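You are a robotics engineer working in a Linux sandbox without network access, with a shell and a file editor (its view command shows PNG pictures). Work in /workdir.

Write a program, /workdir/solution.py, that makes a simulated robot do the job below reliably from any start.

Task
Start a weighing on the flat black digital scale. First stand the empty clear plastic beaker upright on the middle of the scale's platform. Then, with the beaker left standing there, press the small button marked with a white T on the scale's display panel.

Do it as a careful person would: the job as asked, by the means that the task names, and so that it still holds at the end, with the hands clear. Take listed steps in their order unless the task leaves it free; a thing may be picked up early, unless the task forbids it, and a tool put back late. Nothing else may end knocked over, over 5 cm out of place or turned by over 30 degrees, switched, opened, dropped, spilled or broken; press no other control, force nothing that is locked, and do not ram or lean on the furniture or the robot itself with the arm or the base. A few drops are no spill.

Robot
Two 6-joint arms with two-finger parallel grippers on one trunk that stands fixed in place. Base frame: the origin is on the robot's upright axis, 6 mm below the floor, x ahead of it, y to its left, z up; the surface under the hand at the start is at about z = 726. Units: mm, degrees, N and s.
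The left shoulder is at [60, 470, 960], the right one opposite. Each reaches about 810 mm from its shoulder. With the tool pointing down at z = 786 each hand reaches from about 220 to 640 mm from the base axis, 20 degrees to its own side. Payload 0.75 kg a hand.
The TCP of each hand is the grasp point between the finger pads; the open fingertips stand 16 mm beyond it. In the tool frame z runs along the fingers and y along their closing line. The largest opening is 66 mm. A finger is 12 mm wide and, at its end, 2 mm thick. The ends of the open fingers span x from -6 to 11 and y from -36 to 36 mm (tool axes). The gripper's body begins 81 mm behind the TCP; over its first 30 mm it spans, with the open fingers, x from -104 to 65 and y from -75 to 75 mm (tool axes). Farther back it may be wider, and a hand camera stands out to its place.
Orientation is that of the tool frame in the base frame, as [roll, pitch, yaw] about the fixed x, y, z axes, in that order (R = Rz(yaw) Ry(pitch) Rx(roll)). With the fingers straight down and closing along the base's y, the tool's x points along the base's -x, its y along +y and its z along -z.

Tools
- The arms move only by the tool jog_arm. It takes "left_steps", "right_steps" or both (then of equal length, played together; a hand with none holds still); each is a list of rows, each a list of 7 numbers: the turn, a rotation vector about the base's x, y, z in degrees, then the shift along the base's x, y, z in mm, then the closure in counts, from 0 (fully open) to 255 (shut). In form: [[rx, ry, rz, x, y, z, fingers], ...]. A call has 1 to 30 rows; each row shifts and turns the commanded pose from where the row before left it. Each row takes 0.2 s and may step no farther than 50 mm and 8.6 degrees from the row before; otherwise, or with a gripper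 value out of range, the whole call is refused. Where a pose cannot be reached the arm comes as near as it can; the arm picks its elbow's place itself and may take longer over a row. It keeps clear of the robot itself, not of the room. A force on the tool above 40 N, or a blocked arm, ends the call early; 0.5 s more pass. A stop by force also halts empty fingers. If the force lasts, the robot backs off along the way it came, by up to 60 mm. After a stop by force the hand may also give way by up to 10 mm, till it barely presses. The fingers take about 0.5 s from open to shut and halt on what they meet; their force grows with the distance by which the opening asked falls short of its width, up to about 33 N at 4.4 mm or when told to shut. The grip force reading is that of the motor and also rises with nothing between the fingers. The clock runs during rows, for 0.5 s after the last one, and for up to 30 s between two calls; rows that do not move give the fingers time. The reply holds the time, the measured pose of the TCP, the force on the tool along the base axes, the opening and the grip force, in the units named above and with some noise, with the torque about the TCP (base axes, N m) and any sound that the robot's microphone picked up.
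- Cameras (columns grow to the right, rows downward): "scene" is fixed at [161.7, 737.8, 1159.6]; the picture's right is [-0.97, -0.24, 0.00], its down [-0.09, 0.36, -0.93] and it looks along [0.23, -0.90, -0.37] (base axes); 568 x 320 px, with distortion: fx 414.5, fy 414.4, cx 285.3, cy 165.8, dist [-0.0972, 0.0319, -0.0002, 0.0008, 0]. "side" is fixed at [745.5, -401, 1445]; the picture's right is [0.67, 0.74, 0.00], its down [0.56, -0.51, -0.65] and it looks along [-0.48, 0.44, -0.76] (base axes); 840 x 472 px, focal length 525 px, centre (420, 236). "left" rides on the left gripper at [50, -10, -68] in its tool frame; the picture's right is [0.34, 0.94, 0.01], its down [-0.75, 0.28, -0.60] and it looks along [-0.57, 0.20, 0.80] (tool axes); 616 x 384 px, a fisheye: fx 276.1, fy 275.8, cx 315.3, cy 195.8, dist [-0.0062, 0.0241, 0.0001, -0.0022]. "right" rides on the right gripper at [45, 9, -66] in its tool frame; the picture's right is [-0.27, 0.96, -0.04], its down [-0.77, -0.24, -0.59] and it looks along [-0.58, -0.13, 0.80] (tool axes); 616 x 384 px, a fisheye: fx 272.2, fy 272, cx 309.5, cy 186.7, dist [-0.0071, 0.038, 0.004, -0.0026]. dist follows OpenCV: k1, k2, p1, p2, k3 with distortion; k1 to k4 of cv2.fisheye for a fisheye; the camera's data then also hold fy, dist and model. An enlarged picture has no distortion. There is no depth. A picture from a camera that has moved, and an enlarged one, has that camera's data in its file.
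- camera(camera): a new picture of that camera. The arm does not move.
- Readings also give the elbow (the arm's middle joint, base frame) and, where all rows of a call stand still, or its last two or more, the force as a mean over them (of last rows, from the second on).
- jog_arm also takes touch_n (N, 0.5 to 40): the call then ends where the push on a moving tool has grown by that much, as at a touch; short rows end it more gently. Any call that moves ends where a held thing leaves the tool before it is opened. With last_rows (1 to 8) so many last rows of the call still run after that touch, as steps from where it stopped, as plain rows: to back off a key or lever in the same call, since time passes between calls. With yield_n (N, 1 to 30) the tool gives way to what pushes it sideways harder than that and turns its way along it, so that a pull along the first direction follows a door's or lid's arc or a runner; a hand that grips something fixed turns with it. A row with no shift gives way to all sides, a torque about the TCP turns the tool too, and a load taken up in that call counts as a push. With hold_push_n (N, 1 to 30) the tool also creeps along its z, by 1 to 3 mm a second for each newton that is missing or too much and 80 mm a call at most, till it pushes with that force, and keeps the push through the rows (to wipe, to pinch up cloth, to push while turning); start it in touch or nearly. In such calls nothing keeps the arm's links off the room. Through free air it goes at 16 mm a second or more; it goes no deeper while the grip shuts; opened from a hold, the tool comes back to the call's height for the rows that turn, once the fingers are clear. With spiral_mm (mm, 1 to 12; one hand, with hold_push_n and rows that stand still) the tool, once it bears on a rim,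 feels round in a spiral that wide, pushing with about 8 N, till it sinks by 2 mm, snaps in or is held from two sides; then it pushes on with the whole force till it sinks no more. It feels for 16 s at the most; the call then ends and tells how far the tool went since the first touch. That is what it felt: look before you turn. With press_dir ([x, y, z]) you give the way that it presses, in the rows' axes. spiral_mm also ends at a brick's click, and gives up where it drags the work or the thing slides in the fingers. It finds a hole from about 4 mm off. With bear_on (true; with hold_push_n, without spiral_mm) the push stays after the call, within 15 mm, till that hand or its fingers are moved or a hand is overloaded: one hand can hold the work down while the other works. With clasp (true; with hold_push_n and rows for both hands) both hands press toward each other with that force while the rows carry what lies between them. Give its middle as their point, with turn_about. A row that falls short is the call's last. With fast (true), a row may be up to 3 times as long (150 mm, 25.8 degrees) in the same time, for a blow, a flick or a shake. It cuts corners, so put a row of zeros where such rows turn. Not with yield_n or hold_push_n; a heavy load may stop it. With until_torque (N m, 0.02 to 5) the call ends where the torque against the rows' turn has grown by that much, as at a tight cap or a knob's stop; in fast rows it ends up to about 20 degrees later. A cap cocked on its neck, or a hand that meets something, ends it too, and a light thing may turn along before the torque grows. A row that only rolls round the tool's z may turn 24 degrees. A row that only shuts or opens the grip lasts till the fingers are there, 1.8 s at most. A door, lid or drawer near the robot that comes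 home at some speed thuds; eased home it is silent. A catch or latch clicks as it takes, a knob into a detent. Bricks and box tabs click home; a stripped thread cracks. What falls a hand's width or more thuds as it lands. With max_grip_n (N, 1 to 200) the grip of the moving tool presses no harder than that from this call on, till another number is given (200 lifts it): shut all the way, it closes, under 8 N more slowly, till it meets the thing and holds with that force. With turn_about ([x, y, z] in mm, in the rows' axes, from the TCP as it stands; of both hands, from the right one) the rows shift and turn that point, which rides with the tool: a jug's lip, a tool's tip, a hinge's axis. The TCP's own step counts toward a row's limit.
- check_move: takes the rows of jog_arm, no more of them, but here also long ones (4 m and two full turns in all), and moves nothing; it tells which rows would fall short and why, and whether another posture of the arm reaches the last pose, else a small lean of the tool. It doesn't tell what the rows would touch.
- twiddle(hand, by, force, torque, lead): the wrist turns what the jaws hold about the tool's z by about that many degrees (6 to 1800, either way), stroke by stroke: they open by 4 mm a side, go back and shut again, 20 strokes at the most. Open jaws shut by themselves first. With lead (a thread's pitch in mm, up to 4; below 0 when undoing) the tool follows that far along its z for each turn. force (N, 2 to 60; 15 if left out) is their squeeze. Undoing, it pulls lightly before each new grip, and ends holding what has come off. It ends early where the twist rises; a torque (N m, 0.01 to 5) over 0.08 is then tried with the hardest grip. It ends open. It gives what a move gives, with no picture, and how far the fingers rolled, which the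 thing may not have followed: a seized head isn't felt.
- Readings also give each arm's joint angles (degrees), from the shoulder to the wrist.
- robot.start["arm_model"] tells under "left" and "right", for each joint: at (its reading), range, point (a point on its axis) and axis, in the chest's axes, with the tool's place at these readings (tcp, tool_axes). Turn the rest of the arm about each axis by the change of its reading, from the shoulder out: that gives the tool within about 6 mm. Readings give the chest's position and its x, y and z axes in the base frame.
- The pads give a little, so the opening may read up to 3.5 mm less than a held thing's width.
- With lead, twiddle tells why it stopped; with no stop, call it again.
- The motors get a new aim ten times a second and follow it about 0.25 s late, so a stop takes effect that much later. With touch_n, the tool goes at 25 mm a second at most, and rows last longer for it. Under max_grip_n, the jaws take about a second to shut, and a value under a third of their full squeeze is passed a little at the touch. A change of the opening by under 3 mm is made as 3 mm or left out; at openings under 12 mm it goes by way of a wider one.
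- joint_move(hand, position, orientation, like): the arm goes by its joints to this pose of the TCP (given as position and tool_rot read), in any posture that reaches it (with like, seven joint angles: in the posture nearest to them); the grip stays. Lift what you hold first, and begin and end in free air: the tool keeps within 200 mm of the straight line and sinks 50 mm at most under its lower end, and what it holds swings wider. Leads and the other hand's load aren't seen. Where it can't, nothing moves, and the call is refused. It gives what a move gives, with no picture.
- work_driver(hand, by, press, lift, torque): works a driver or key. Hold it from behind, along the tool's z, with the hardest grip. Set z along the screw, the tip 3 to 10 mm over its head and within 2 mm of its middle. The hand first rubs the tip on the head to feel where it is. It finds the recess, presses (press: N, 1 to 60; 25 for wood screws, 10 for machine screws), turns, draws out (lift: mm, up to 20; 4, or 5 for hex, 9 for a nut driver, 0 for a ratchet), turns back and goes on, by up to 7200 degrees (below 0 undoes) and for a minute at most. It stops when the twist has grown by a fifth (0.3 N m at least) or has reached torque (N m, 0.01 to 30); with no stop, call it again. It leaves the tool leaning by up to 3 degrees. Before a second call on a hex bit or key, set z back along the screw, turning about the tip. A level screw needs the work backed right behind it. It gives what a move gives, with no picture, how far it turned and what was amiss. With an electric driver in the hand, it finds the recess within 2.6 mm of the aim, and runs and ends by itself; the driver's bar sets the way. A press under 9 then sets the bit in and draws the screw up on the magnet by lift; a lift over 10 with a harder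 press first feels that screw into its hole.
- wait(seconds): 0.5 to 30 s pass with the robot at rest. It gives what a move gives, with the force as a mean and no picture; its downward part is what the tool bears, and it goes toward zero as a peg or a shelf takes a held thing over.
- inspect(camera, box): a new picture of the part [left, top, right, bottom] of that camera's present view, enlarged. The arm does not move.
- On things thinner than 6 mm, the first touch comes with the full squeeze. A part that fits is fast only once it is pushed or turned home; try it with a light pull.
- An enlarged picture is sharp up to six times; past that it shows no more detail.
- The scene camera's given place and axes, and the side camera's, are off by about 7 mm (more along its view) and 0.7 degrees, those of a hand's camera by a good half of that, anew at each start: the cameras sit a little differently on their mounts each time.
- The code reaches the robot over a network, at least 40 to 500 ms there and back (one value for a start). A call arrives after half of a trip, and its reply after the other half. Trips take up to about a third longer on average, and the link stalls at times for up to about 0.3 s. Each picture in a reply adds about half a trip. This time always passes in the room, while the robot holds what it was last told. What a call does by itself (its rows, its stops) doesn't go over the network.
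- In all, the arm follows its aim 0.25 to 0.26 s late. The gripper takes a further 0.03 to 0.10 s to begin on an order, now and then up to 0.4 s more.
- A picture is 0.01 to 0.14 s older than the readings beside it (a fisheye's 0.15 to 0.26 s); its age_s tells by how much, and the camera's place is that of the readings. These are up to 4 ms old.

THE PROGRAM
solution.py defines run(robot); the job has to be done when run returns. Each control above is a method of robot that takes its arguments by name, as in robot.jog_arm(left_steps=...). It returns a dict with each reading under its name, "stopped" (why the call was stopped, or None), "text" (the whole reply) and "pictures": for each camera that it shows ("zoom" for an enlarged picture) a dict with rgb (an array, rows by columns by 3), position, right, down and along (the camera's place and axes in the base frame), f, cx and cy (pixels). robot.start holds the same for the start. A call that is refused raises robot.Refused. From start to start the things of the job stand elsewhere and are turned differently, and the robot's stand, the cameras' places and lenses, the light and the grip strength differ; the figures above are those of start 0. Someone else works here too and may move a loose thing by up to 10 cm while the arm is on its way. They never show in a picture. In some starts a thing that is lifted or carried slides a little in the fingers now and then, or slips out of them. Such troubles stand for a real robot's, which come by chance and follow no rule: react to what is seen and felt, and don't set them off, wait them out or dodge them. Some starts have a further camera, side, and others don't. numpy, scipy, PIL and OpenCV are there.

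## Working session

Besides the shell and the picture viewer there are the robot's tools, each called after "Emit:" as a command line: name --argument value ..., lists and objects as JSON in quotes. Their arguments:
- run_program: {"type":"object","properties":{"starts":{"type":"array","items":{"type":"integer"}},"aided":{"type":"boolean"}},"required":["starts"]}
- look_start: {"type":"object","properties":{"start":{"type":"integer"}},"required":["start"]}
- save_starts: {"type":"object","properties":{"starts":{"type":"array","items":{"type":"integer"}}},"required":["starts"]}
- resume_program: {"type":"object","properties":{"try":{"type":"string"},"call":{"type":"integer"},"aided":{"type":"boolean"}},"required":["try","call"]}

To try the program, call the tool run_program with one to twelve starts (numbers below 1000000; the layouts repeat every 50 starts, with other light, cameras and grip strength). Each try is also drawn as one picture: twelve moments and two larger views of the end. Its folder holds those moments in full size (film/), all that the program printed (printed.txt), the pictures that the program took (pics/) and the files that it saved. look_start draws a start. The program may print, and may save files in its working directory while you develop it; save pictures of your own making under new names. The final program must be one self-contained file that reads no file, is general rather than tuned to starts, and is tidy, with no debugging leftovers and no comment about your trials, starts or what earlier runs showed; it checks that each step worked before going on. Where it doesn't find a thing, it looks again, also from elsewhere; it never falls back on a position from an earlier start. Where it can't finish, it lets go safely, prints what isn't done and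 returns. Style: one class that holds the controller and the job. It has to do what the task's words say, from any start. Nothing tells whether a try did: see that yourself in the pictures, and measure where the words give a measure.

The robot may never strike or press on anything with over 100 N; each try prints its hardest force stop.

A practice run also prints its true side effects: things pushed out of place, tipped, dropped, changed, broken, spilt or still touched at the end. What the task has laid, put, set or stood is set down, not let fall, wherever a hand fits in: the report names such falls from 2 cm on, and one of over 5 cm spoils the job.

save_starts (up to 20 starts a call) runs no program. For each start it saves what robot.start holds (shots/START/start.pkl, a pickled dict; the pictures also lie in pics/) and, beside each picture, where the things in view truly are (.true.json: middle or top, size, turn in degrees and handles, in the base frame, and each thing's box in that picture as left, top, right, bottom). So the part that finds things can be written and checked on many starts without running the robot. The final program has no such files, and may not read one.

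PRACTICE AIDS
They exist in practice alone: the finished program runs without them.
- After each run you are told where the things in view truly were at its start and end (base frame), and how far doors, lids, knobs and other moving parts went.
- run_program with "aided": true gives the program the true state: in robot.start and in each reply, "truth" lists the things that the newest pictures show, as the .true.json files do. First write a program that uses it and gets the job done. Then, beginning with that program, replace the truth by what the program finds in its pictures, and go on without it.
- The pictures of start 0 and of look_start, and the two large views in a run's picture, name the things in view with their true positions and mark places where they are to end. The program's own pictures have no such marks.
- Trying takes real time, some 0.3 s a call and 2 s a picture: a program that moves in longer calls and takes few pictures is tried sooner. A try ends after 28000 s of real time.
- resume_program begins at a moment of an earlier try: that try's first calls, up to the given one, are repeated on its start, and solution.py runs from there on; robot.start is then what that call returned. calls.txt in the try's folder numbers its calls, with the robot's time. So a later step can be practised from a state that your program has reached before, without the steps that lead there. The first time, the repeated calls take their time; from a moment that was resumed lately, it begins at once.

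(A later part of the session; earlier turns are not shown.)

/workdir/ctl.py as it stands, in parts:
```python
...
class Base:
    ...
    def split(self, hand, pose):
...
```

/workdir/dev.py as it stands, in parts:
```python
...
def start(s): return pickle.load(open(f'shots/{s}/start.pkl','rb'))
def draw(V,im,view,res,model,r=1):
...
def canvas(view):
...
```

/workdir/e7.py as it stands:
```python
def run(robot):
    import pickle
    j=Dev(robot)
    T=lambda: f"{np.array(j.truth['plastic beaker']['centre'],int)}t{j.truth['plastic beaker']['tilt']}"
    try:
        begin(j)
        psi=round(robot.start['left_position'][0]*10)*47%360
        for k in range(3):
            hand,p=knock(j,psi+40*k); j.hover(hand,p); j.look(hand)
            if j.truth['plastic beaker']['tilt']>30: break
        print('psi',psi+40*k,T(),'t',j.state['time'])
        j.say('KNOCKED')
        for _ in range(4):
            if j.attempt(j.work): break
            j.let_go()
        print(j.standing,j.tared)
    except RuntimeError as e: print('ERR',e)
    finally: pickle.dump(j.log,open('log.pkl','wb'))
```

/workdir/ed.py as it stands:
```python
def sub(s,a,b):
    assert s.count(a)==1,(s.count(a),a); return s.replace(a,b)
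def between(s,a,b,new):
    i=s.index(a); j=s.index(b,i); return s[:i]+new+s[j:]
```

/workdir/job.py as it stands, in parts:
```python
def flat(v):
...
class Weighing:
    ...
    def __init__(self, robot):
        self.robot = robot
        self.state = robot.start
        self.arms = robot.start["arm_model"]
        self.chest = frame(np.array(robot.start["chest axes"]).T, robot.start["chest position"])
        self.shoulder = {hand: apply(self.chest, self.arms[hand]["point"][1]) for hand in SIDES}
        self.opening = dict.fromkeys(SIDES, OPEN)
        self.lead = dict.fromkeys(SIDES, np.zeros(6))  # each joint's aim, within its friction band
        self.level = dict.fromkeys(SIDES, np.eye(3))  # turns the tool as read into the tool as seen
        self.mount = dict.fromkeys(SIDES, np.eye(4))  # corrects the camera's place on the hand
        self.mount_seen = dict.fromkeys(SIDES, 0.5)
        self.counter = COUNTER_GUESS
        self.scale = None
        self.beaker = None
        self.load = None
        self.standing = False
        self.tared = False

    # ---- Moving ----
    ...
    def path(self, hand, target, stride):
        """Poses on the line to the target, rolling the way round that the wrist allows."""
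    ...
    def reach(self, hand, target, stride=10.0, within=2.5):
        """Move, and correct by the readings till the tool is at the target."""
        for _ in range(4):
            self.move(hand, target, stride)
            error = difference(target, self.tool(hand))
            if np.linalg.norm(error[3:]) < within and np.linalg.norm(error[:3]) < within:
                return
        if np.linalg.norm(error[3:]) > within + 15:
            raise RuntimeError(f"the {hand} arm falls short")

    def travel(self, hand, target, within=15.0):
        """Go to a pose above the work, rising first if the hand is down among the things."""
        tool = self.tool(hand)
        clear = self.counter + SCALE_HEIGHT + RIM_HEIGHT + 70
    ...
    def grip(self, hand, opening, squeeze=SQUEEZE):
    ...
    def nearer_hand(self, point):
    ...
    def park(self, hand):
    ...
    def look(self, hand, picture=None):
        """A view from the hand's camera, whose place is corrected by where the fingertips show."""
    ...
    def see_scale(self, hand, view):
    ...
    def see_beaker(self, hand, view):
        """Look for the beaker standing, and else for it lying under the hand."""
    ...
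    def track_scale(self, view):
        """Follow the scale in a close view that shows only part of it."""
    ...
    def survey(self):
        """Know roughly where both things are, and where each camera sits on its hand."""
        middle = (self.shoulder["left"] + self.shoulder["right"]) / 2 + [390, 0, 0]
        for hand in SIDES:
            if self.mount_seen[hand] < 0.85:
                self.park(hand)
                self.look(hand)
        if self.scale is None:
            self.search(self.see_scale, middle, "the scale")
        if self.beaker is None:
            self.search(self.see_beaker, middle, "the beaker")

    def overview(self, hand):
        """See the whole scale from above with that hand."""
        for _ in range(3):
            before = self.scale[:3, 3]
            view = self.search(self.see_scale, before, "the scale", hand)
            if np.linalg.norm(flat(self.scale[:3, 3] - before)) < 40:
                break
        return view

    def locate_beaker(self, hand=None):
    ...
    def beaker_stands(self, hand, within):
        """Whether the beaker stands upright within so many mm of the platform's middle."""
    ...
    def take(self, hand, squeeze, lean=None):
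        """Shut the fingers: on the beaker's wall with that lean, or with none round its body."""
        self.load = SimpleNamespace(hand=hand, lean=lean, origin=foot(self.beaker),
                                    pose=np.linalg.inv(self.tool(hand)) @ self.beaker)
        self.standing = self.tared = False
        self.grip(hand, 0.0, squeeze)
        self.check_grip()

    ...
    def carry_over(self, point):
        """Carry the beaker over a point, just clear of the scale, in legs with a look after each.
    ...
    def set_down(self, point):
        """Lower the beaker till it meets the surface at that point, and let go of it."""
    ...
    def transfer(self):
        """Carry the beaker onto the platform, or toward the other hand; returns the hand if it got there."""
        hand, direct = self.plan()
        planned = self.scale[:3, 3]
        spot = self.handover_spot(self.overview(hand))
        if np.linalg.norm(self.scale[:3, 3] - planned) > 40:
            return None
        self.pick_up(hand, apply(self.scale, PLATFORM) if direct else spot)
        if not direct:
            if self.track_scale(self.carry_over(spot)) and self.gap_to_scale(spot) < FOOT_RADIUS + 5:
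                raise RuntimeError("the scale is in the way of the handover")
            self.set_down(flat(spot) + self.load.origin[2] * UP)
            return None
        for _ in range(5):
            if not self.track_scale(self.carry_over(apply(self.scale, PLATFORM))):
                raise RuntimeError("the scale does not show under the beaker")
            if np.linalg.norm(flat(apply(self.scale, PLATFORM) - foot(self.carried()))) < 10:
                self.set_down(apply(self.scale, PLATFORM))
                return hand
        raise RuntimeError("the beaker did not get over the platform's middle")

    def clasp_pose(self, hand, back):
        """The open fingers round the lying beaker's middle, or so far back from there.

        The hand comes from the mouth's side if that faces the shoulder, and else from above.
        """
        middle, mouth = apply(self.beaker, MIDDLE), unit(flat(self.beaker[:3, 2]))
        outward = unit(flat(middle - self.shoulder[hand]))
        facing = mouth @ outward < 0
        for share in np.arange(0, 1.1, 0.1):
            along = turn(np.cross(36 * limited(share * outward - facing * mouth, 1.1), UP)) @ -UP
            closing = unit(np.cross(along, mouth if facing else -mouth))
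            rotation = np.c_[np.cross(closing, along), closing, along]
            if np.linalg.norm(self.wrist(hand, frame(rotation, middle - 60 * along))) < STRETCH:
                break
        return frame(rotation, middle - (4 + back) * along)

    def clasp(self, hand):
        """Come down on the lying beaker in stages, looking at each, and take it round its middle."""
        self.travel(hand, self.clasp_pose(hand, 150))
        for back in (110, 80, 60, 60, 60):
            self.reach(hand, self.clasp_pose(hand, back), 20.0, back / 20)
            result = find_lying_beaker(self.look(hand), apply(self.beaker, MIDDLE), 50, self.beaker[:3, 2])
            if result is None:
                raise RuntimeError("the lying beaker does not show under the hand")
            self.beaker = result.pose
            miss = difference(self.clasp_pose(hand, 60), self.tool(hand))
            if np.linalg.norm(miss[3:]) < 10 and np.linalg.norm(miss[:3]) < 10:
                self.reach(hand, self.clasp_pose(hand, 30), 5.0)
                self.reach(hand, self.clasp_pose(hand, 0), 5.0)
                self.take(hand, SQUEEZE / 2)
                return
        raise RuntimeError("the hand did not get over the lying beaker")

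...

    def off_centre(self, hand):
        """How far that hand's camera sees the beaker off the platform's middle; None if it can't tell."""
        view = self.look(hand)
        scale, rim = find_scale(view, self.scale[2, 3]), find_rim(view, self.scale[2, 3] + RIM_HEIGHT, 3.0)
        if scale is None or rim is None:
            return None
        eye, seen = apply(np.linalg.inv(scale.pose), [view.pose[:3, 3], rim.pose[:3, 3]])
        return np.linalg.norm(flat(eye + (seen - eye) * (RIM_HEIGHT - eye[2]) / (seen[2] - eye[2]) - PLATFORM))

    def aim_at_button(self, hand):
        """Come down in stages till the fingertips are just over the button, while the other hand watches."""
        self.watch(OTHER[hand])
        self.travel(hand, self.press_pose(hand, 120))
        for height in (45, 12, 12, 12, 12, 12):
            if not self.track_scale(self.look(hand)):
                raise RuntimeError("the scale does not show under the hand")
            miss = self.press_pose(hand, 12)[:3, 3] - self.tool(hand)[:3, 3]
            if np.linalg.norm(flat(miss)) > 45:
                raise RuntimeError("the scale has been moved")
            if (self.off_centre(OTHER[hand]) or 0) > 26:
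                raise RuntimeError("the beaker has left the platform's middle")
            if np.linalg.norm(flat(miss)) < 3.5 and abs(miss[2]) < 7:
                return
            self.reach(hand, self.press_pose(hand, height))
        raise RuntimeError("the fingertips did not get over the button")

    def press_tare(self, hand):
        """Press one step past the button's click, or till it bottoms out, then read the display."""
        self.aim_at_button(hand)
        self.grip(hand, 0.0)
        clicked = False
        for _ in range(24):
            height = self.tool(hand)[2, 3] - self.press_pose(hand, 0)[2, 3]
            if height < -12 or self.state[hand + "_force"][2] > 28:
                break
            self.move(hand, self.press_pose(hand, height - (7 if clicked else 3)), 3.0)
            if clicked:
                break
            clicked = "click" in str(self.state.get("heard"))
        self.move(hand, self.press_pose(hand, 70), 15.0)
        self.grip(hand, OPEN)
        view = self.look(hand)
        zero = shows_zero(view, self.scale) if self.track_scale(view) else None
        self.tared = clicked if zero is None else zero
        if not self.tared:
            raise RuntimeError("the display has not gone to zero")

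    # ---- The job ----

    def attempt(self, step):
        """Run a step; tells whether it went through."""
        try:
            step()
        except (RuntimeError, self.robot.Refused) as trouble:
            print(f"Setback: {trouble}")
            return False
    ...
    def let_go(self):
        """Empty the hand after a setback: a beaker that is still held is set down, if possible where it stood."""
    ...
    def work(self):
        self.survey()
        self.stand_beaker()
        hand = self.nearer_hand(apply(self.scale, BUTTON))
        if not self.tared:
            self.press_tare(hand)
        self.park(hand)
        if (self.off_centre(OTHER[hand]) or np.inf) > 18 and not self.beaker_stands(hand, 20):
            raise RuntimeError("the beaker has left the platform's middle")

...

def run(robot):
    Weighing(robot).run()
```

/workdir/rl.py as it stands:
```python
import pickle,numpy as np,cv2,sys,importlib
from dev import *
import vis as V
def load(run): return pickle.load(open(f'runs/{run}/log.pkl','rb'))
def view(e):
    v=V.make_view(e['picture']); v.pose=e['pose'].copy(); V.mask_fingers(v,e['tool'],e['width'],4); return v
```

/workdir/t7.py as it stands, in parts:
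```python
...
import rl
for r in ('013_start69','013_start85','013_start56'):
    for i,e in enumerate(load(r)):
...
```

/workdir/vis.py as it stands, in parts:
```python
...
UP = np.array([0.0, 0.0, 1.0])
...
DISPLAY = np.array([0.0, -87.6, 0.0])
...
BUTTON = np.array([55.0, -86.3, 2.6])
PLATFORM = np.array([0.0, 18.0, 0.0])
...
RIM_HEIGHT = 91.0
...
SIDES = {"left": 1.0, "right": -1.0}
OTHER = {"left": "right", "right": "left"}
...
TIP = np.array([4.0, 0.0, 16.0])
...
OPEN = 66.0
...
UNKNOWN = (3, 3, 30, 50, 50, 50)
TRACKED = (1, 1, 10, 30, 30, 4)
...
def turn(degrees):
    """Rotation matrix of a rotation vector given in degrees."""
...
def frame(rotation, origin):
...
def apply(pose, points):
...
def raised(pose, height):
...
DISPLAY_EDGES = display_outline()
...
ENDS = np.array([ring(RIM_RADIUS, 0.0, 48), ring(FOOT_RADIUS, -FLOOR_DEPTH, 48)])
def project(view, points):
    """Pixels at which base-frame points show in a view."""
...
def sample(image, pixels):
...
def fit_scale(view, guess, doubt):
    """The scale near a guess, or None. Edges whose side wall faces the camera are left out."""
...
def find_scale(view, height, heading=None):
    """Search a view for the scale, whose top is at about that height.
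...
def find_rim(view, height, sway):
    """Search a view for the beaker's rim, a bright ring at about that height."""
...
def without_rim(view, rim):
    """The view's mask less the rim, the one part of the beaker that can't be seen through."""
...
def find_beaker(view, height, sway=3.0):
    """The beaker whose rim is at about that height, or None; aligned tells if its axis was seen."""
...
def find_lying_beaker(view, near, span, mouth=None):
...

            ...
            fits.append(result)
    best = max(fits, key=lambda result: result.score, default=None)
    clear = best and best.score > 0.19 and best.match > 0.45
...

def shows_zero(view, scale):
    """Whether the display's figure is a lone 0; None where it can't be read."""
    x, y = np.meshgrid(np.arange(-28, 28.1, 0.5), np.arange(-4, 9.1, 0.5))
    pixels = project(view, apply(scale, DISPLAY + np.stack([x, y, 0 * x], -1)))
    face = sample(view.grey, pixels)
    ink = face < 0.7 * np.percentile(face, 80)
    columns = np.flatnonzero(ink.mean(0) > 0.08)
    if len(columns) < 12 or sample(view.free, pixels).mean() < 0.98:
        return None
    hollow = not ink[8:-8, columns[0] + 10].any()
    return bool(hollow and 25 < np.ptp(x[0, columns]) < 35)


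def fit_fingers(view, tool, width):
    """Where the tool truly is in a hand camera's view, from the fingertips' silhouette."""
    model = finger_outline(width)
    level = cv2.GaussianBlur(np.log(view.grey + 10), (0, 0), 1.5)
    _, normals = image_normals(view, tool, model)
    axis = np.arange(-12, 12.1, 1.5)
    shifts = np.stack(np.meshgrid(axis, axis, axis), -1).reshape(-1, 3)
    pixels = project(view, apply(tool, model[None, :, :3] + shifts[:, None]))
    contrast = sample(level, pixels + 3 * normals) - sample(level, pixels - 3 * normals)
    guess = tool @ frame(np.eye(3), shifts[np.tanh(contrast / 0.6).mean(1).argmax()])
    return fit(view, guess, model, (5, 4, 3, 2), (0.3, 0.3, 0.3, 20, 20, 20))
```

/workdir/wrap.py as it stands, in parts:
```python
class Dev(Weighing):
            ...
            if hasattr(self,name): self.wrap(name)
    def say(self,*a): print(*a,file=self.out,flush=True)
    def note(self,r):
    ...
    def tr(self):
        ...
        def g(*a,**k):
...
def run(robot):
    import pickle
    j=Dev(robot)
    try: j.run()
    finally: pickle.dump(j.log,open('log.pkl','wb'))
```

```bash
cd /workdir && sed 's/ P \[.*//; s/  */ /g' runs/018_start82/log.txt | grep -B3 "track_scale False" | grep -v '^ \.' | cut -c1-230 | head -9; sed 's/ P \[.*//; s/  */ /g' runs/018_start82/log.txt | grep overview | tail -3; sed 's/ | B.*//; s/  */ /g' runs/018_start57/log.txt | grep -B13 "press_tare RAISED" | cut -c1-200; cat > t11.py <<'E'
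import rl,vis,sys
from vis import *
orig=vis.fit; ims=[]
def f(view,guess,model,*a,**k):
    r=orig(view,guess,model,*a,**k); n=len(DISPLAY_EDGES); t=model[r.found,3:5]
    print('  ',guess[:3,3].round(),r.pose[:3,3].round(),np.degrees(np.arctan2(r.pose[1,0],r.pose[0,0])).round(),round(r.match,2),round(r.seen,2),r.visible[:n].mean().round(2),r.found[:n].mean().round(2),np.linalg.eigvalsh(t.T@t)[0])
    im=rl.canvas(view); rl.draw(vis,im,view,r,model); ims.append(im); return r
L=rl.load('018_start82'); idx=[i for i,e in enumerate(L) if e['tag']=='see_load' and (i+1==len(L) or L[i+1]['tag']!='see_load')]
out=[]
for i in idx[:2]:
    e=L[i]; v=rl.view(e); vis.fit=orig; b=find_beaker(v,apply(e['tool'],TIP)[2]+16,10); v.free=without_rim(v,b.pose); vis.fit=f; ims=[]
    sc=e['scale']; yaw=np.degrees(np.arctan2(sc[1,0],sc[0,0])); print(i)
    fit_scale(v,frame(turn(yaw*UP),sc[:3,3]),TRACKED) or find_scale(v,sc[2,3],yaw); out.append(ims[0])
L=rl.load('018_start57'); es=[e for e in L if e['tag']=='grip']
out+= [rl.canvas(rl.view(e)) for e in es[-2:]]
cv2.imwrite('/tmp/o.png',np.vstack([np.hstack(out[:2]),np.hstack(out[2:])]))
E
python t11.py
```

```text
245.7 carry foot [ 534. -148.7 766.5] tilt [ 0.3 -0.3] inhand [ 5.4 31.3 5.1] w 3.8 15.7 | B [533, -148, 812] 1 765
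 look 36 right 1.00
245.7 see_load foot [ 534. -148.8 766.8] tilt [ 0.4 -0.4] inhand [ 5.3 31.3 4.7] w 3.8 15.7 | B [533, -149, 812] 1 765
245.7 track_scale False goal [ 531.6 -149.8 743.6] lev [[-0.6, -1.5], [-0.6, 0.2]] foot [ 534. -148.8 766.8] tilt [ 0.4 -0.4] inhand [ 5.3 31.3 4.7] w 3.8 15.7 | B [533, -149, 812] 1 765
--
289.7 carry foot [ 534.4 -159.7 770.1] tilt [ 0.1 -0. ] inhand [ 5.7 30.1 -2.4] w 3.5 16.8 | B [534, -159, 815] 0 768
 look 44 right 1.00
289.7 see_load foot [ 534.6 -159.8 770.3] tilt [-0. -0.] inhand [ 5.9 30.2 -2.5] w 3.5 16.8 | B [534, -160, 815] 0 768
289.7 track_scale False goal [ 532.8 -160.4 747.9] lev [[-0.6, -1.5], [-0.7, 0.0]] foot [ 534.6 -159.8 770.3] tilt [-0. -0.] inhand [ 5.9 30.2 -2.5] w 3.5 16.8 | B [534, -160, 815] 0 768
220.2 overview goal [ 531.6 -149.8 743.6] lev [[-0.6, -1.5], [-0.7, -0.8]] | B [340, 7, 774] 0 728
265.7 overview goal [ 532.8 -160.4 747.9] lev [[-0.6, -1.5], [-0.1, -1.3]] | B [340, 11, 774] 0 728
306.8 overview goal [ 535.4 -163.3 748.1] lev [[-0.6, -1.5], [-0.6, -1.0]] | B [342, 17, 774] 0 728
229.3 off_centre 3.3588826181964015
229.3 aim_at_button 
233.3 grip 
 . r [ 364.3 -165. 761.2] [-0.3 0.1 0.1 1.4 -1.6 0.5] F [-8.9, -7.9, 4.4] [-11.9 27.3 155.8] 
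 . r [ 362.9 -166.1 756.9] [-0.2 0. -0. -0. -2.7 -1.3] F [1.5, 0.2, 5.3] [-12.2 26.5 156.4] 
 . r [ 361.9 -164.2 753.7] [-0.1 0. -0.1 -1. -0.8 -0.2] F [-6.6, -8.4, 6.2] [-12.4 26.1 156.8] 
 . r [ 363.2 -162.9 750.9] [-0.1 0. -0.1 0.3 0.5 0.2] F [-8.8, -6.6, 6.0] [-12.3 25.9 156.8] 
 . r [ 364. -162.5 749.7] [ 0.3 -0.3 -0.1 1.1 0.9 1.8] F [2.5, 2.5, 7.3] [-12.9 25. 157.3] click
 . r [ 364.7 -162.5 748.4] [ 0.2 -0.5 -0. 1.8 0.9 5.7] F [-11.1, -9.8, 19.2] [-13.5 24.7 157.8] 
 . r [ 364.3 -163.8 809.6] [-0.4 0.4 0.1 1.4 -0.4 -9. ] F [-0.5, -0.6, -8.7] [ -9.2 35.2 152.8] 
242.7 grip 
 look 38 right 1.00
242.7 track_scale True goal [464.8 -95.2 730.6] lev [[3.0, -4.0], [1.4, 2.1]]
242.7 press_tare RAISED the display has not gone to zero
36
   [ 514. -153.  744.] [ 516. -165.  744.] -79.0 1.0 0.13 0.0 0.0 0.0
   [325.  52. 744.] [325.  68. 744.] -96.0 0.43 0.33 1.0 0.4 2.0
   [613. -95. 744.] [616. -96. 744.] -55.0 0.22 0.09 1.0 0.36 7.74118095489748
   [ 625. -116.  744.] [ 622. -107.  742.] -61.0 0.18 0.08 0.93 0.29 5.8803431625362625
   [328.  82. 744.] [330.  79. 744.] -100.0 0.42 0.32 1.0 0.38 1.602491952713684
44
   [ 515. -164.  748.] [ 515. -166.  745.] -79.0 1.0 0.15 0.0 0.0 0.0
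   [ 618. -107.  748.] [ 625. -115.  752.] -60.0 0.21 0.09 1.0 0.26 5.917948970236584
   [ 624. -119.  748.] [ 631. -136.  748.] -74.0 0.29 0.12 0.9 0.26 8.054176865027056
   [339.  49. 748.] [344.  68. 749.] -100.0 0.46 0.34 1.0 0.38 1.6052065742393338
   [342.  73. 748.] [344.  78. 749.] -100.0 0.49 0.33 1.0 0.38 1.6034519633760222
```

View /tmp/o.png

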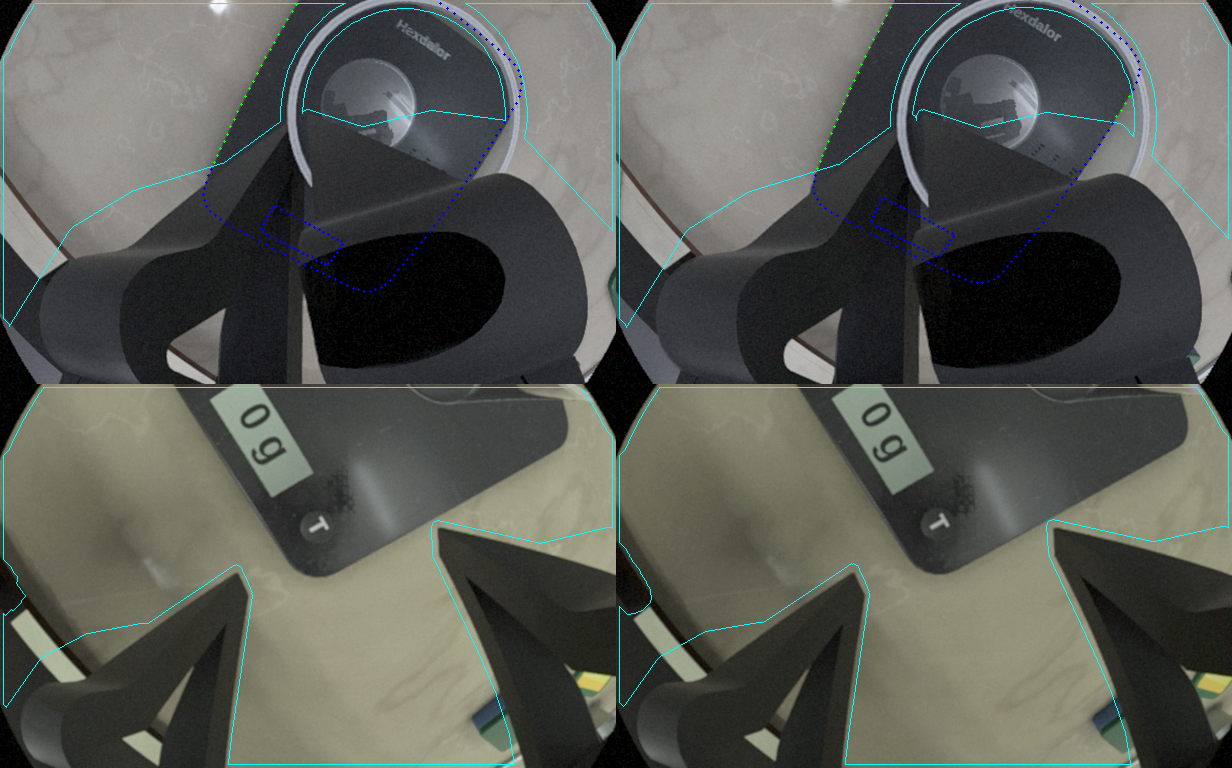

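```bash
cd /workdir && cat > t13.py <<'E'
import rl,glob,os,collections
from vis import *
from multiprocessing import Pool
cv2.setNumThreads(1)
def one(r):
    out=[]; L=rl.load(r)
    for i,e in enumerate(L):
        sc=e['scale']
        if sc is None or e['width']<60 or np.linalg.norm((apply(sc,BUTTON)-e['tool'][:3,3])[:2])>30 or not 50<e['tool'][2,3]-sc[2,3]<100: continue
        v=rl.view(e); g=frame(turn(np.degrees(np.arctan2(sc[1,0],sc[0,0]))*UP),sc[:3,3]); f=fit_scale(v,g,TRACKED)
        if not f: continue
        x, y = np.meshgrid(np.arange(-34, 34.1, 0.5), np.arange(15, -15.1, -0.5))
        face=sample(v.grey,project(v, apply(f.pose, DISPLAY + np.stack([x, y, 0 * x], -1))))
        out.append((r,e['tag'],shows_zero(v,f.pose),face))
    return out
rs=[os.path.basename(d) for d in sorted(glob.glob('runs/00[89]_*')+glob.glob('runs/01[045678]_*')) if os.path.exists(d+'/log.pkl')]
with Pool(2) as p: R=sum(p.map(one,rs),[])
print(collections.Counter((t,z) for _,t,z,_ in R))
bad=[x for x in R if x[1]=='grip' and x[2] is not True]; print([(x[0],x[2]) for x in bad])
show=(bad+R[::9])[:16]
cv2.imwrite('/tmp/o.png',cv2.resize(np.vstack([np.hstack([x[3]/x[3].max()*255 for x in show[k:k+4]]) for k in range(0,16,4)]),None,fx=1.5,fy=1.5))
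E
python t13.py
```

```text
Counter({('grip', None): 33, ('track_scale', None): 31, ('grip', True): 20, ('track_scale', False): 13, ('off_centre', None): 8, ('grip', False): 2, ('off_centre', False): 2, ('track_scale', True): 1})
[('008_start11', None), ('008_start12', None), ('008_start13', None), ('008_start2', None), ('008_start4', None), ('008_start5', None), ('008_start6', None), ('008_start8', None), ('008_start9', None), ('009_start15', None), ('009_start18', None), ('009_start19', None), ('009_start21', None), ('009_start23', None), ('009_start24', None), ('009_start26', None), ('010_start27', None), ('010_start29', None), ('010_start30', None), ('010_start33', None), ('010_start35', None), ('010_start36', None), ('014_start50', None), ('015_start104', None), ('015_start106', None), ('015_start113', None), ('015_start114', None), ('015_start117', False), ('016_start104', None), ('016_start132', None), ('017_start71', None), ('018_start57', False), ('018_start57', None), ('018_start69', None), ('018_start76', None)][ WARN:0@4.078] global loadsave.cpp:1063 imwrite_ Unsupported depth image for selected encoder is fallbacked to CV_8U.
```

View /tmp/o.png

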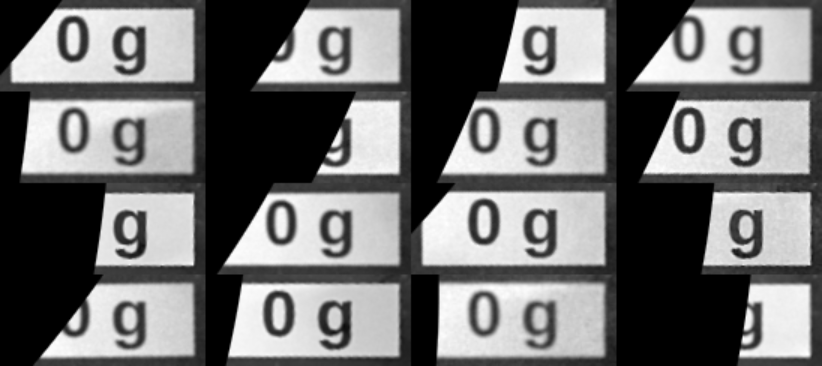

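```bash
cd /workdir && cat > t13.py <<'E'
import rl,glob,os,collections,pickle
from vis import *
from multiprocessing import Pool
cv2.setNumThreads(1)
def one(r):
    out=[]; L=rl.load(r)[:60]; pressed=False
    for i,e in enumerate(L):
        sc=e['scale']
        if e['tag']=='grip' and sc is not None and np.linalg.norm((apply(sc,BUTTON)-e['tool'][:3,3])[:2])<30: pressed=True
        if i<2 or sc is None or e['tool'][2,3]-e['counter']<225 or np.linalg.norm((sc[:3,3]-e['tool'][:3,3])[:2])>(250 if e['tag']=='off_centre' else 70): continue
        on=np.linalg.norm((np.array(e['truth']['plastic beaker']['centre'])-e['truth']['kitchen scale pan']['top'])[:2])<30
        if not on: continue
        v=rl.view(e); g=frame(turn(np.degrees(np.arctan2(sc[1,0],sc[0,0]))*UP),sc[:3,3]); f=fit_scale(v,g,UNKNOWN) or find_scale(v,sc[2,3])
        if not f: print('noscale',r,i,e['tag']); continue
        x, y = np.meshgrid(np.arange(-34, 34.1, 0.5), np.arange(15, -15.1, -0.5))
        face=sample(v.grey,project(v, apply(f.pose, DISPLAY + np.stack([x, y, 0 * x], -1))))
        out.append((r,e['tag'],shows_zero(v,f.pose),face,pressed))
    return out
rs=[os.path.basename(d) for d in sorted(glob.glob('runs/00[89]_*')+glob.glob('runs/01[045678]_*')) if os.path.exists(d+'/log.pkl')]
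with Pool(2) as p: R=sum(p.map(one,rs),[])
pickle.dump(R,open('/tmp/faces.pkl','wb'))
print(collections.Counter((t,z,p) for _,t,z,_,p in R))
bad=[x for x in R if x[2]!=x[4]]; print([(x[0],x[2]) for x in bad])
show=(bad+[x for x in R if x[1]=='off_centre'][::3]+R)[:20]
cv2.imwrite('/tmp/o.png',cv2.resize(np.vstack([np.hstack([x[3]/x[3].max()*255 for x in show[k:k+5]]) for k in range(0,20,5)]),None,fx=1.3,fy=1.3).astype(np.uint8))
E
python t13.py
```

```text
Counter({('search', False, False): 54, ('search', True, True): 48, ('off_centre', False, False): 27, ('off_centre', True, True): 10, ('off_centre', False, True): 2})
[('016_start104', False), ('018_start69', False)]
```

View /tmp/o.png

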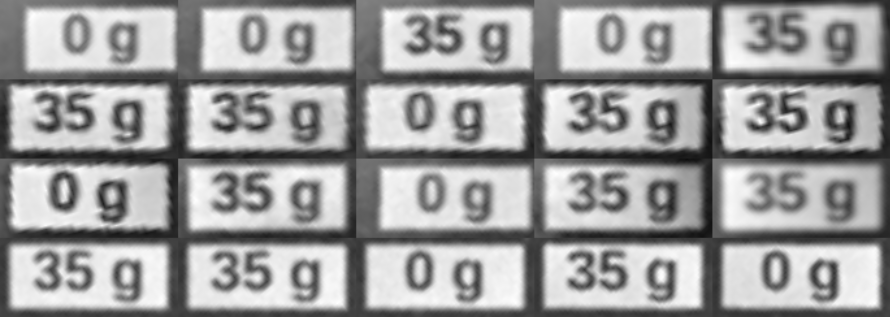

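```bash
cd /workdir && python - <<'E'
from ed import *
v=open('vis.py').read()
v=between(v,'def shows_zero(','def fit_fingers(','''def shows_zero(view, scale):
    """Whether the display's figure is a lone 0; None where it can't be read."""
    x, y = np.meshgrid(np.arange(-28, 28.1, 0.5), np.arange(-4, 9.1, 0.5))
    pixels = project(view, apply(scale, DISPLAY + np.stack([x, y, 0 * x], -1)))
    face = sample(view.grey, pixels)
    blots = ndimage.label(face < 0.72 * np.percentile(face, 80))[0]
    ink = (blots > 0) & ~np.isin(blots, blots[:, [0, -1]])
    columns = np.flatnonzero(ink.mean(0) > 0.08)
    if len(columns) < 12 or sample(view.free, pixels).min() < 0.99:
        return None
    hollow = not ink[9:-9, columns[0] + 9].any()
    return bool(hollow and 25 < np.ptp(x[0, columns]) < 35)


def read_scale(view, height):
    """How far the beaker stands off the platform's middle, and whether the display shows zero.

    Each is None where the view doesn't tell.
    """
    scale, rim = find_scale(view, height), find_rim(view, height + RIM_HEIGHT, 3.0)
    if scale is None or rim is None:
        return None, None
    eye, seen = apply(np.linalg.inv(scale.pose), [view.pose[:3, 3], rim.pose[:3, 3]])
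    middle = eye + (seen - eye) * (RIM_HEIGHT - eye[2]) / (seen[2] - eye[2])
    return np.linalg.norm((middle - PLATFORM)[:2]), shows_zero(view, scale.pose)


''')
open('vis.py','w').write(v)
s=open('job.py').read()
s=between(s,'    def off_centre(','    def aim_at_button(','')
s=sub(s,'''            if (self.off_centre(OTHER[hand]) or 0) > 26:
''','''            offset, _ = read_scale(self.look(OTHER[hand]), self.scale[2, 3])
            if offset is not None and offset > 26:
''')
s=sub(s,'''    def press_tare(self, hand):
        """Press one step past the button's click, or till it bottoms out, then read the display."""
''','''    def press_tare(self, hand):
        """Press one step past the button's click, or till it bottoms out; tells whether it clicked."""
''')
s=between(s,'''        self.grip(hand, OPEN)
        view = self.look(hand)
        zero =''','    # ---- The job','''        self.park(hand)
        return clicked

    def tare(self):
        """Press the button, and see that the beaker still stands and that the display shows zero."""
        hand = self.nearer_hand(apply(self.scale, BUTTON))
        clicked = self.press_tare(hand)
        offset, zero = read_scale(self.look(OTHER[hand]), self.scale[2, 3])
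        if not zero or offset > 18:
            if not self.beaker_stands(hand, 20):
                raise RuntimeError("the beaker has left the platform's middle")
            zero = shows_zero(self.look(hand), self.scale)
        if not (clicked if zero is None else zero):
            raise RuntimeError("the display has not gone to zero")

''')
s=between(s,'''        hand = self.nearer_hand(apply(self.scale, BUTTON))
        if not self.tared:''','def run(robot):','''        self.tare()

    def run(self):
        for hand in SIDES:
            view = self.look(hand, self.robot.start["pictures"].get(hand))
            self.see_scale(hand, view)
            if self.beaker is None:
                self.see_beaker(hand, view)
        for _ in range(12):
            done = self.attempt(self.work)
            if done:
                break
            self.let_go()
        for hand in SIDES:
            self.attempt(lambda: self.park(hand))
        if done:
            print("Done: the beaker stands on the scale and the scale is tared.")
        elif self.standing:
            print("Not done: the beaker was stood on the scale, but the scale is not tared.")
        else:
            print("Not done: the beaker is not seen standing on the platform's middle, so no weighing is started.")


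''')
s=sub(s,'        self.tared = False\n','')
s=sub(s,'self.standing = self.tared = False','self.standing = False')
s=between(s,'''        for _ in range(5):
            if not self.track_scale(self.carry_over(''','    def clasp_pose','''        for _ in range(4):
            goal = apply(self.scale, PLATFORM)
            places = apply(self.scale, PLATFORM + [[0, 0, 0], [0, 25, 0], [0, -25, 0]])
            if not any(self.track_scale(self.carry_over(place)) for place in places):
                raise RuntimeError("the scale does not show under the beaker")
            if np.linalg.norm(flat(apply(self.scale, PLATFORM) - goal)) < 14:
                self.set_down(apply(self.scale, PLATFORM))
                return hand
        raise RuntimeError("the beaker did not get over the platform's middle")

''')
open('job.py','w').write(s)
w=open('wrap.py').read()
w=sub(w,'''    j=Dev(robot)
''','''    j=Dev(robot)
''')
w=sub(w,'''    def say(self''','''        g=globals(); rs=g['read_scale']
        def logged(*a):
            r=rs(*a); self.log[-1]['tag']='off_centre'; self.say(self.state['time'],'off_centre',f'{r[0]}'.split('.')[0]+str(r[1])[0],self.tr()); return r
        g['read_scale']=logged
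    def say(self''')
open('wrap.py','w').write(w)
E
python t13.py | head -3
cat > t6.py <<'E'
from rl import *
ims=[]
for r in ('018_start85','018_start69'):
    L=load(r); es=[e for e in L if e['truth']['plastic beaker']['tilt']>60]
    print([(e['tag'],round(e['tool'][2,3]-e['counter'])) for e in es])
    for e in ([es[k] for k in (3,4,5,6,8,9)] if '85' in r else [e for e in es if e['tag']=='clasp'][:2]):
        v=view(e); c=np.array(e['truth']['plastic beaker']['centre']); p=V.project(v,c)
        d=np.linalg.norm(c-v.pose[:3,3]); h=int(95*275/d)
        im=cv2.getRectSubPix(canvas(v),(2*h,2*h),(float(p[0]),float(p[1]))); ims.append(cv2.resize(im,(280,280),interpolation=cv2.INTER_CUBIC))
cv2.imwrite('/tmp/o.png',np.vstack([np.hstack(ims[:4]),np.hstack(ims[4:])]))
E
python t6.py;  sed 's/ P \[.*//; s/  */ /g' runs/018_start85/log.txt | awk '/KNOCKED/{a=1} a&&/see_beaker/' | cut -c1-150; sed -i "s/for r in ('013_start69','013_start85','013_start56'):/for r in sys.argv[1:]:/" t7.py; python t7.py 018_start85 018_start69 | cut -c1-110
```

```text
Counter({('search', False, False): 54, ('search', True, True): 48, ('off_centre', False, False): 27, ('off_centre', True, True): 12})
[]
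[('grip', 256), ('search', 244), ('pick_up', 202), ('search', 252), ('see_beaker', 255), ('see_beaker', 254), ('see_beaker', 248), ('search', 244), ('search', 258), ('clasp', 147), ('search', 246), ('search', 242), ('clasp', 143), ('search', 250), ('search', 241), ('clasp', 143)]
[('grip', 256), ('search', 251), ('pick_up', 207), ('search', 257), ('search', 251), ('search', 258), ('clasp', 127), ('search', 247), ('search', 261), ('clasp', 125), ('clasp', 102), ('clasp', 87)]
56.2 see_beaker False [434.8 185.6 754.9] 258 1.00 | B [470, 236, 742] 86 695
61.2 see_beaker False [434.8 185.6 754.9] 258 1.00 | B [470, 236, 742] 86 695
66.5 see_beaker False [434.8 185.6 754.9] 258 1.00 | B [470, 236, 742] 86 695
72.7 see_beaker True [469.6 236.3 743.2] 57 0.10 | B [470, 236, 742] 86 695
83.8 see_beaker True [470. 240.1 741.7] 57 0.11 | B [470, 236, 742] 86 695
101.3 see_beaker True [468.6 243. 741.5] 57 0.12 | B [470, 236, 742] 86 695
118.8 see_beaker True [468.4 242.1 741.2] 58 0.11 | B [470, 236, 742] 86 695
85 6 d304 | [-1  2  0] 57 sc0.29 m0.60 rim0.75 | [13 -7 -1] 57 sc0.22 m0.38 rim0.44 | [-20  12  -7] -129 sc0.1
85 8 d260 | [ 26 -26  -1] 136 sc0.09 m0.19 rim0.26 | [-53  24  -1] 144 sc0.06 m0.05 rim0.00 | [-52 -39  -1] -1
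85 9 d302 | [ 29 -21  -1] -32 sc0.11 m0.03 rim0.04 | [-47   2  -2] -34 sc0.09 m0.27 rim0.54 | [-39  13  -2] -3
85 10 d305 | [ 4 -4  4] 57 sc0.20 m0.66 rim0.63 | [ 4 -4  4] 57 sc0.19 m0.66 rim0.63 | [-26  14   1] 57 sc0.07
85 11 d328 | [-46 -35  -1] -168 sc0.07 m0.00 rim0.00 | [-14 -50  -1] -176 sc0.06 m0.00 rim0.00 | [-42 -14  -1]
85 12 d309 | [0 0 1] 57 sc0.30 m0.59 rim0.75 | [0 0 1] 57 sc0.30 m0.54 rim0.67 | [0 0 1] 57 sc0.29 m0.61 rim0.
85 14 d305 | [-1  4  0] 57 sc0.33 m0.68 rim0.98 | [0 4 0] 57 sc0.32 m0.68 rim0.98 | [14 -5 -1] 57 sc0.21 m0.50
85 15 d184 | [-3 11 -1] -40 sc0.08 m0.02 rim0.04 | [37 55 -1] 33 sc0.06 m0.12 rim0.02 | [-13  44  -3] 54 sc0.0
85 17 d290 | [-1  7  0] 57 sc0.34 m0.65 rim0.94 | [-2  7 -1] 57 sc0.34 m0.66 rim0.94 | [-4  5 -2] -126 sc0.15 
85 18 d180 | [-3 15  1] -40 sc0.07 m0.00 rim0.00 | [22 38  3] 1 sc0.05 m0.13 rim0.23 | [-45  20   1] -29 sc0.0
85 20 d290 | [-2  6 -1] 58 sc0.33 m0.58 rim0.79 | [13 -3  0] 58 sc0.21 m0.48 rim0.65 | [-3  4 -3] -125 sc0.13 
85 21 d182 | [-45  12   1] 144 sc0.09 m0.00 rim0.00 | [38 37  1] -89 sc0.05 m0.10 rim0.05 | [-10  20   1] 143 
69 7 d327 | [-6  2  5] -134 sc0.22 m0.68 rim0.62 | [ 0 -4  5] -135 sc0.22 m0.65 rim0.65 | [-7  6  0] 50 sc0.16
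69 8 d343 | [ 3 -7  3] -133 sc0.29 m0.64 rim0.96 | [-7 -7  2] 44 sc0.19 m0.52 rim0.17 | [  5 -20   3] 46 sc0.1
69 9 d276 | [-2 -4  2] -133 sc0.30 m0.56 rim0.71 | [-5 -5  4] 47 sc0.27 m0.58 rim0.38 | [-2 -8  5] 47 sc0.27 m
69 10 d335 | [-1  1  1] -133 sc0.38 m0.72 rim0.69 | [-1 -2  8] 48 sc0.25 m0.62 rim0.56 | [-1 -2  8] 48 sc0.25 
69 11 d342 | [ 3 -7  2] -133 sc0.31 m0.66 rim0.96 | [-6 -8  3] 43 sc0.16 m0.52 rim0.21 | [  9 -23   2] 49 sc0.
69 12 d319 | [-2 -1  6] 47 sc0.30 m0.45 rim0.12 | [0 0 2] -133 sc0.29 m0.47 rim0.69 | [-1 -2  6] 47 sc0.28 m0.
69 13 d190 | [ 0  2 -1] -133 sc0.22 m0.45 rim0.54 | [  4 -52   5] -87 sc0.11 m0.26 rim0.16 | [ -5 -40   4] 81 
69 14 d339 | [-1 -5  1] -132 sc0.30 m0.70 rim1.00 | [ -2 -14   5] 47 sc0.24 m0.55 rim0.23 | [-8  8  0] 45 sc0.
69 15 d320 | [ 2 -1  1] -133 sc0.27 m0.60 rim0.67 | [ 0 -4  3] 47 sc0.26 m0.55 rim0.29 | [ 0 -4  3] 47 sc0.26 
69 16 d188 | [  0 -13   3] -134 sc0.29 m0.66 rim0.85 | [-15  17   2] 72 sc0.12 m0.16 rim0.19 | [44 49  2] 64 s
69 17 d171 | [  0 -14   4] -134 sc0.36 m0.77 rim0.96 | [  0 -14   4] -134 sc0.36 m0.79 rim0.98 | [ -7 -17   4]
69 18 d155 | [  0 -12   2] -135 sc0.32 m0.74 rim0.96 | [ -3 -15   6] 42 sc0.05 m0.11 rim0.15
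```

View /tmp/o.png

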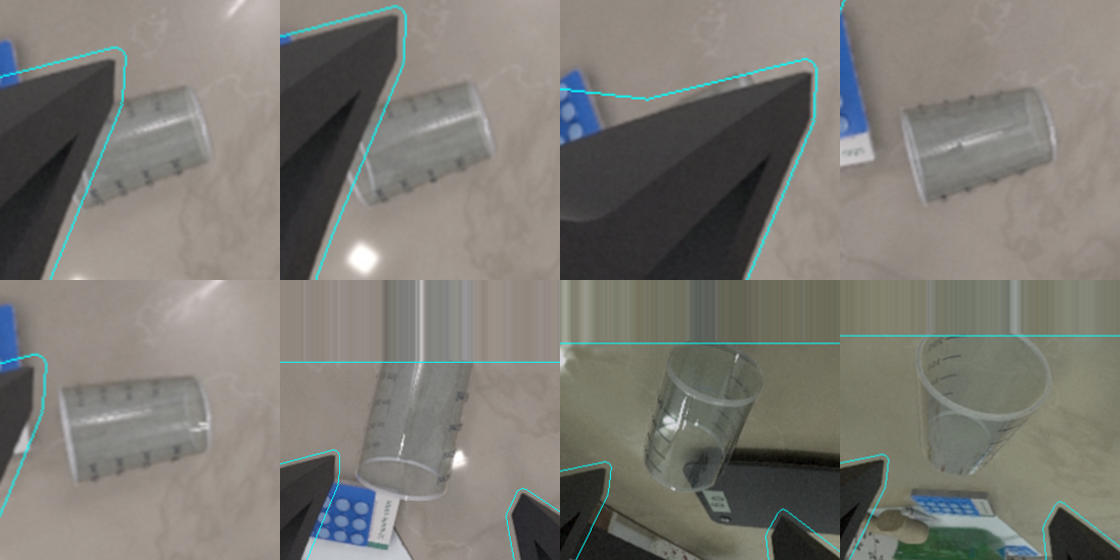

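```bash
cd /workdir && python - <<'E'
from ed import *
v=open('vis.py').read()
v=sub(v,'best = max(fits, key=lambda result: result.score, default=None)','best = max(fits, key=lambda result: result.score * (1 + result.found[:len(ENDS[0])].mean()), default=None)')
open('vis.py','w').write(v)
s=open('job.py').read()
s=sub(s,'''lying beaker's middle, or so far back from there.''','''lying beaker's middle, or so far back from there with it in view.''')
s=sub(s,'middle - (4 + back) * along)','middle + rotation @ [0.45 * max(back - 30, 0), 0, -4 - back])')
s=sub(s,'self.clasp_pose(hand, 150))','raised(self.clasp_pose(hand, 110), 40))')
open('job.py','w').write(s)
e=open('e7.py').read()
e=sub(e,'print(j.standing,j.tared)','print(j.standing)')
open('e7.py','w').write(e)
E
cat vis.py job.py wrap.py knock.py e7.py > solution.py && python -c "import solution"
```

```text
(no output)
```

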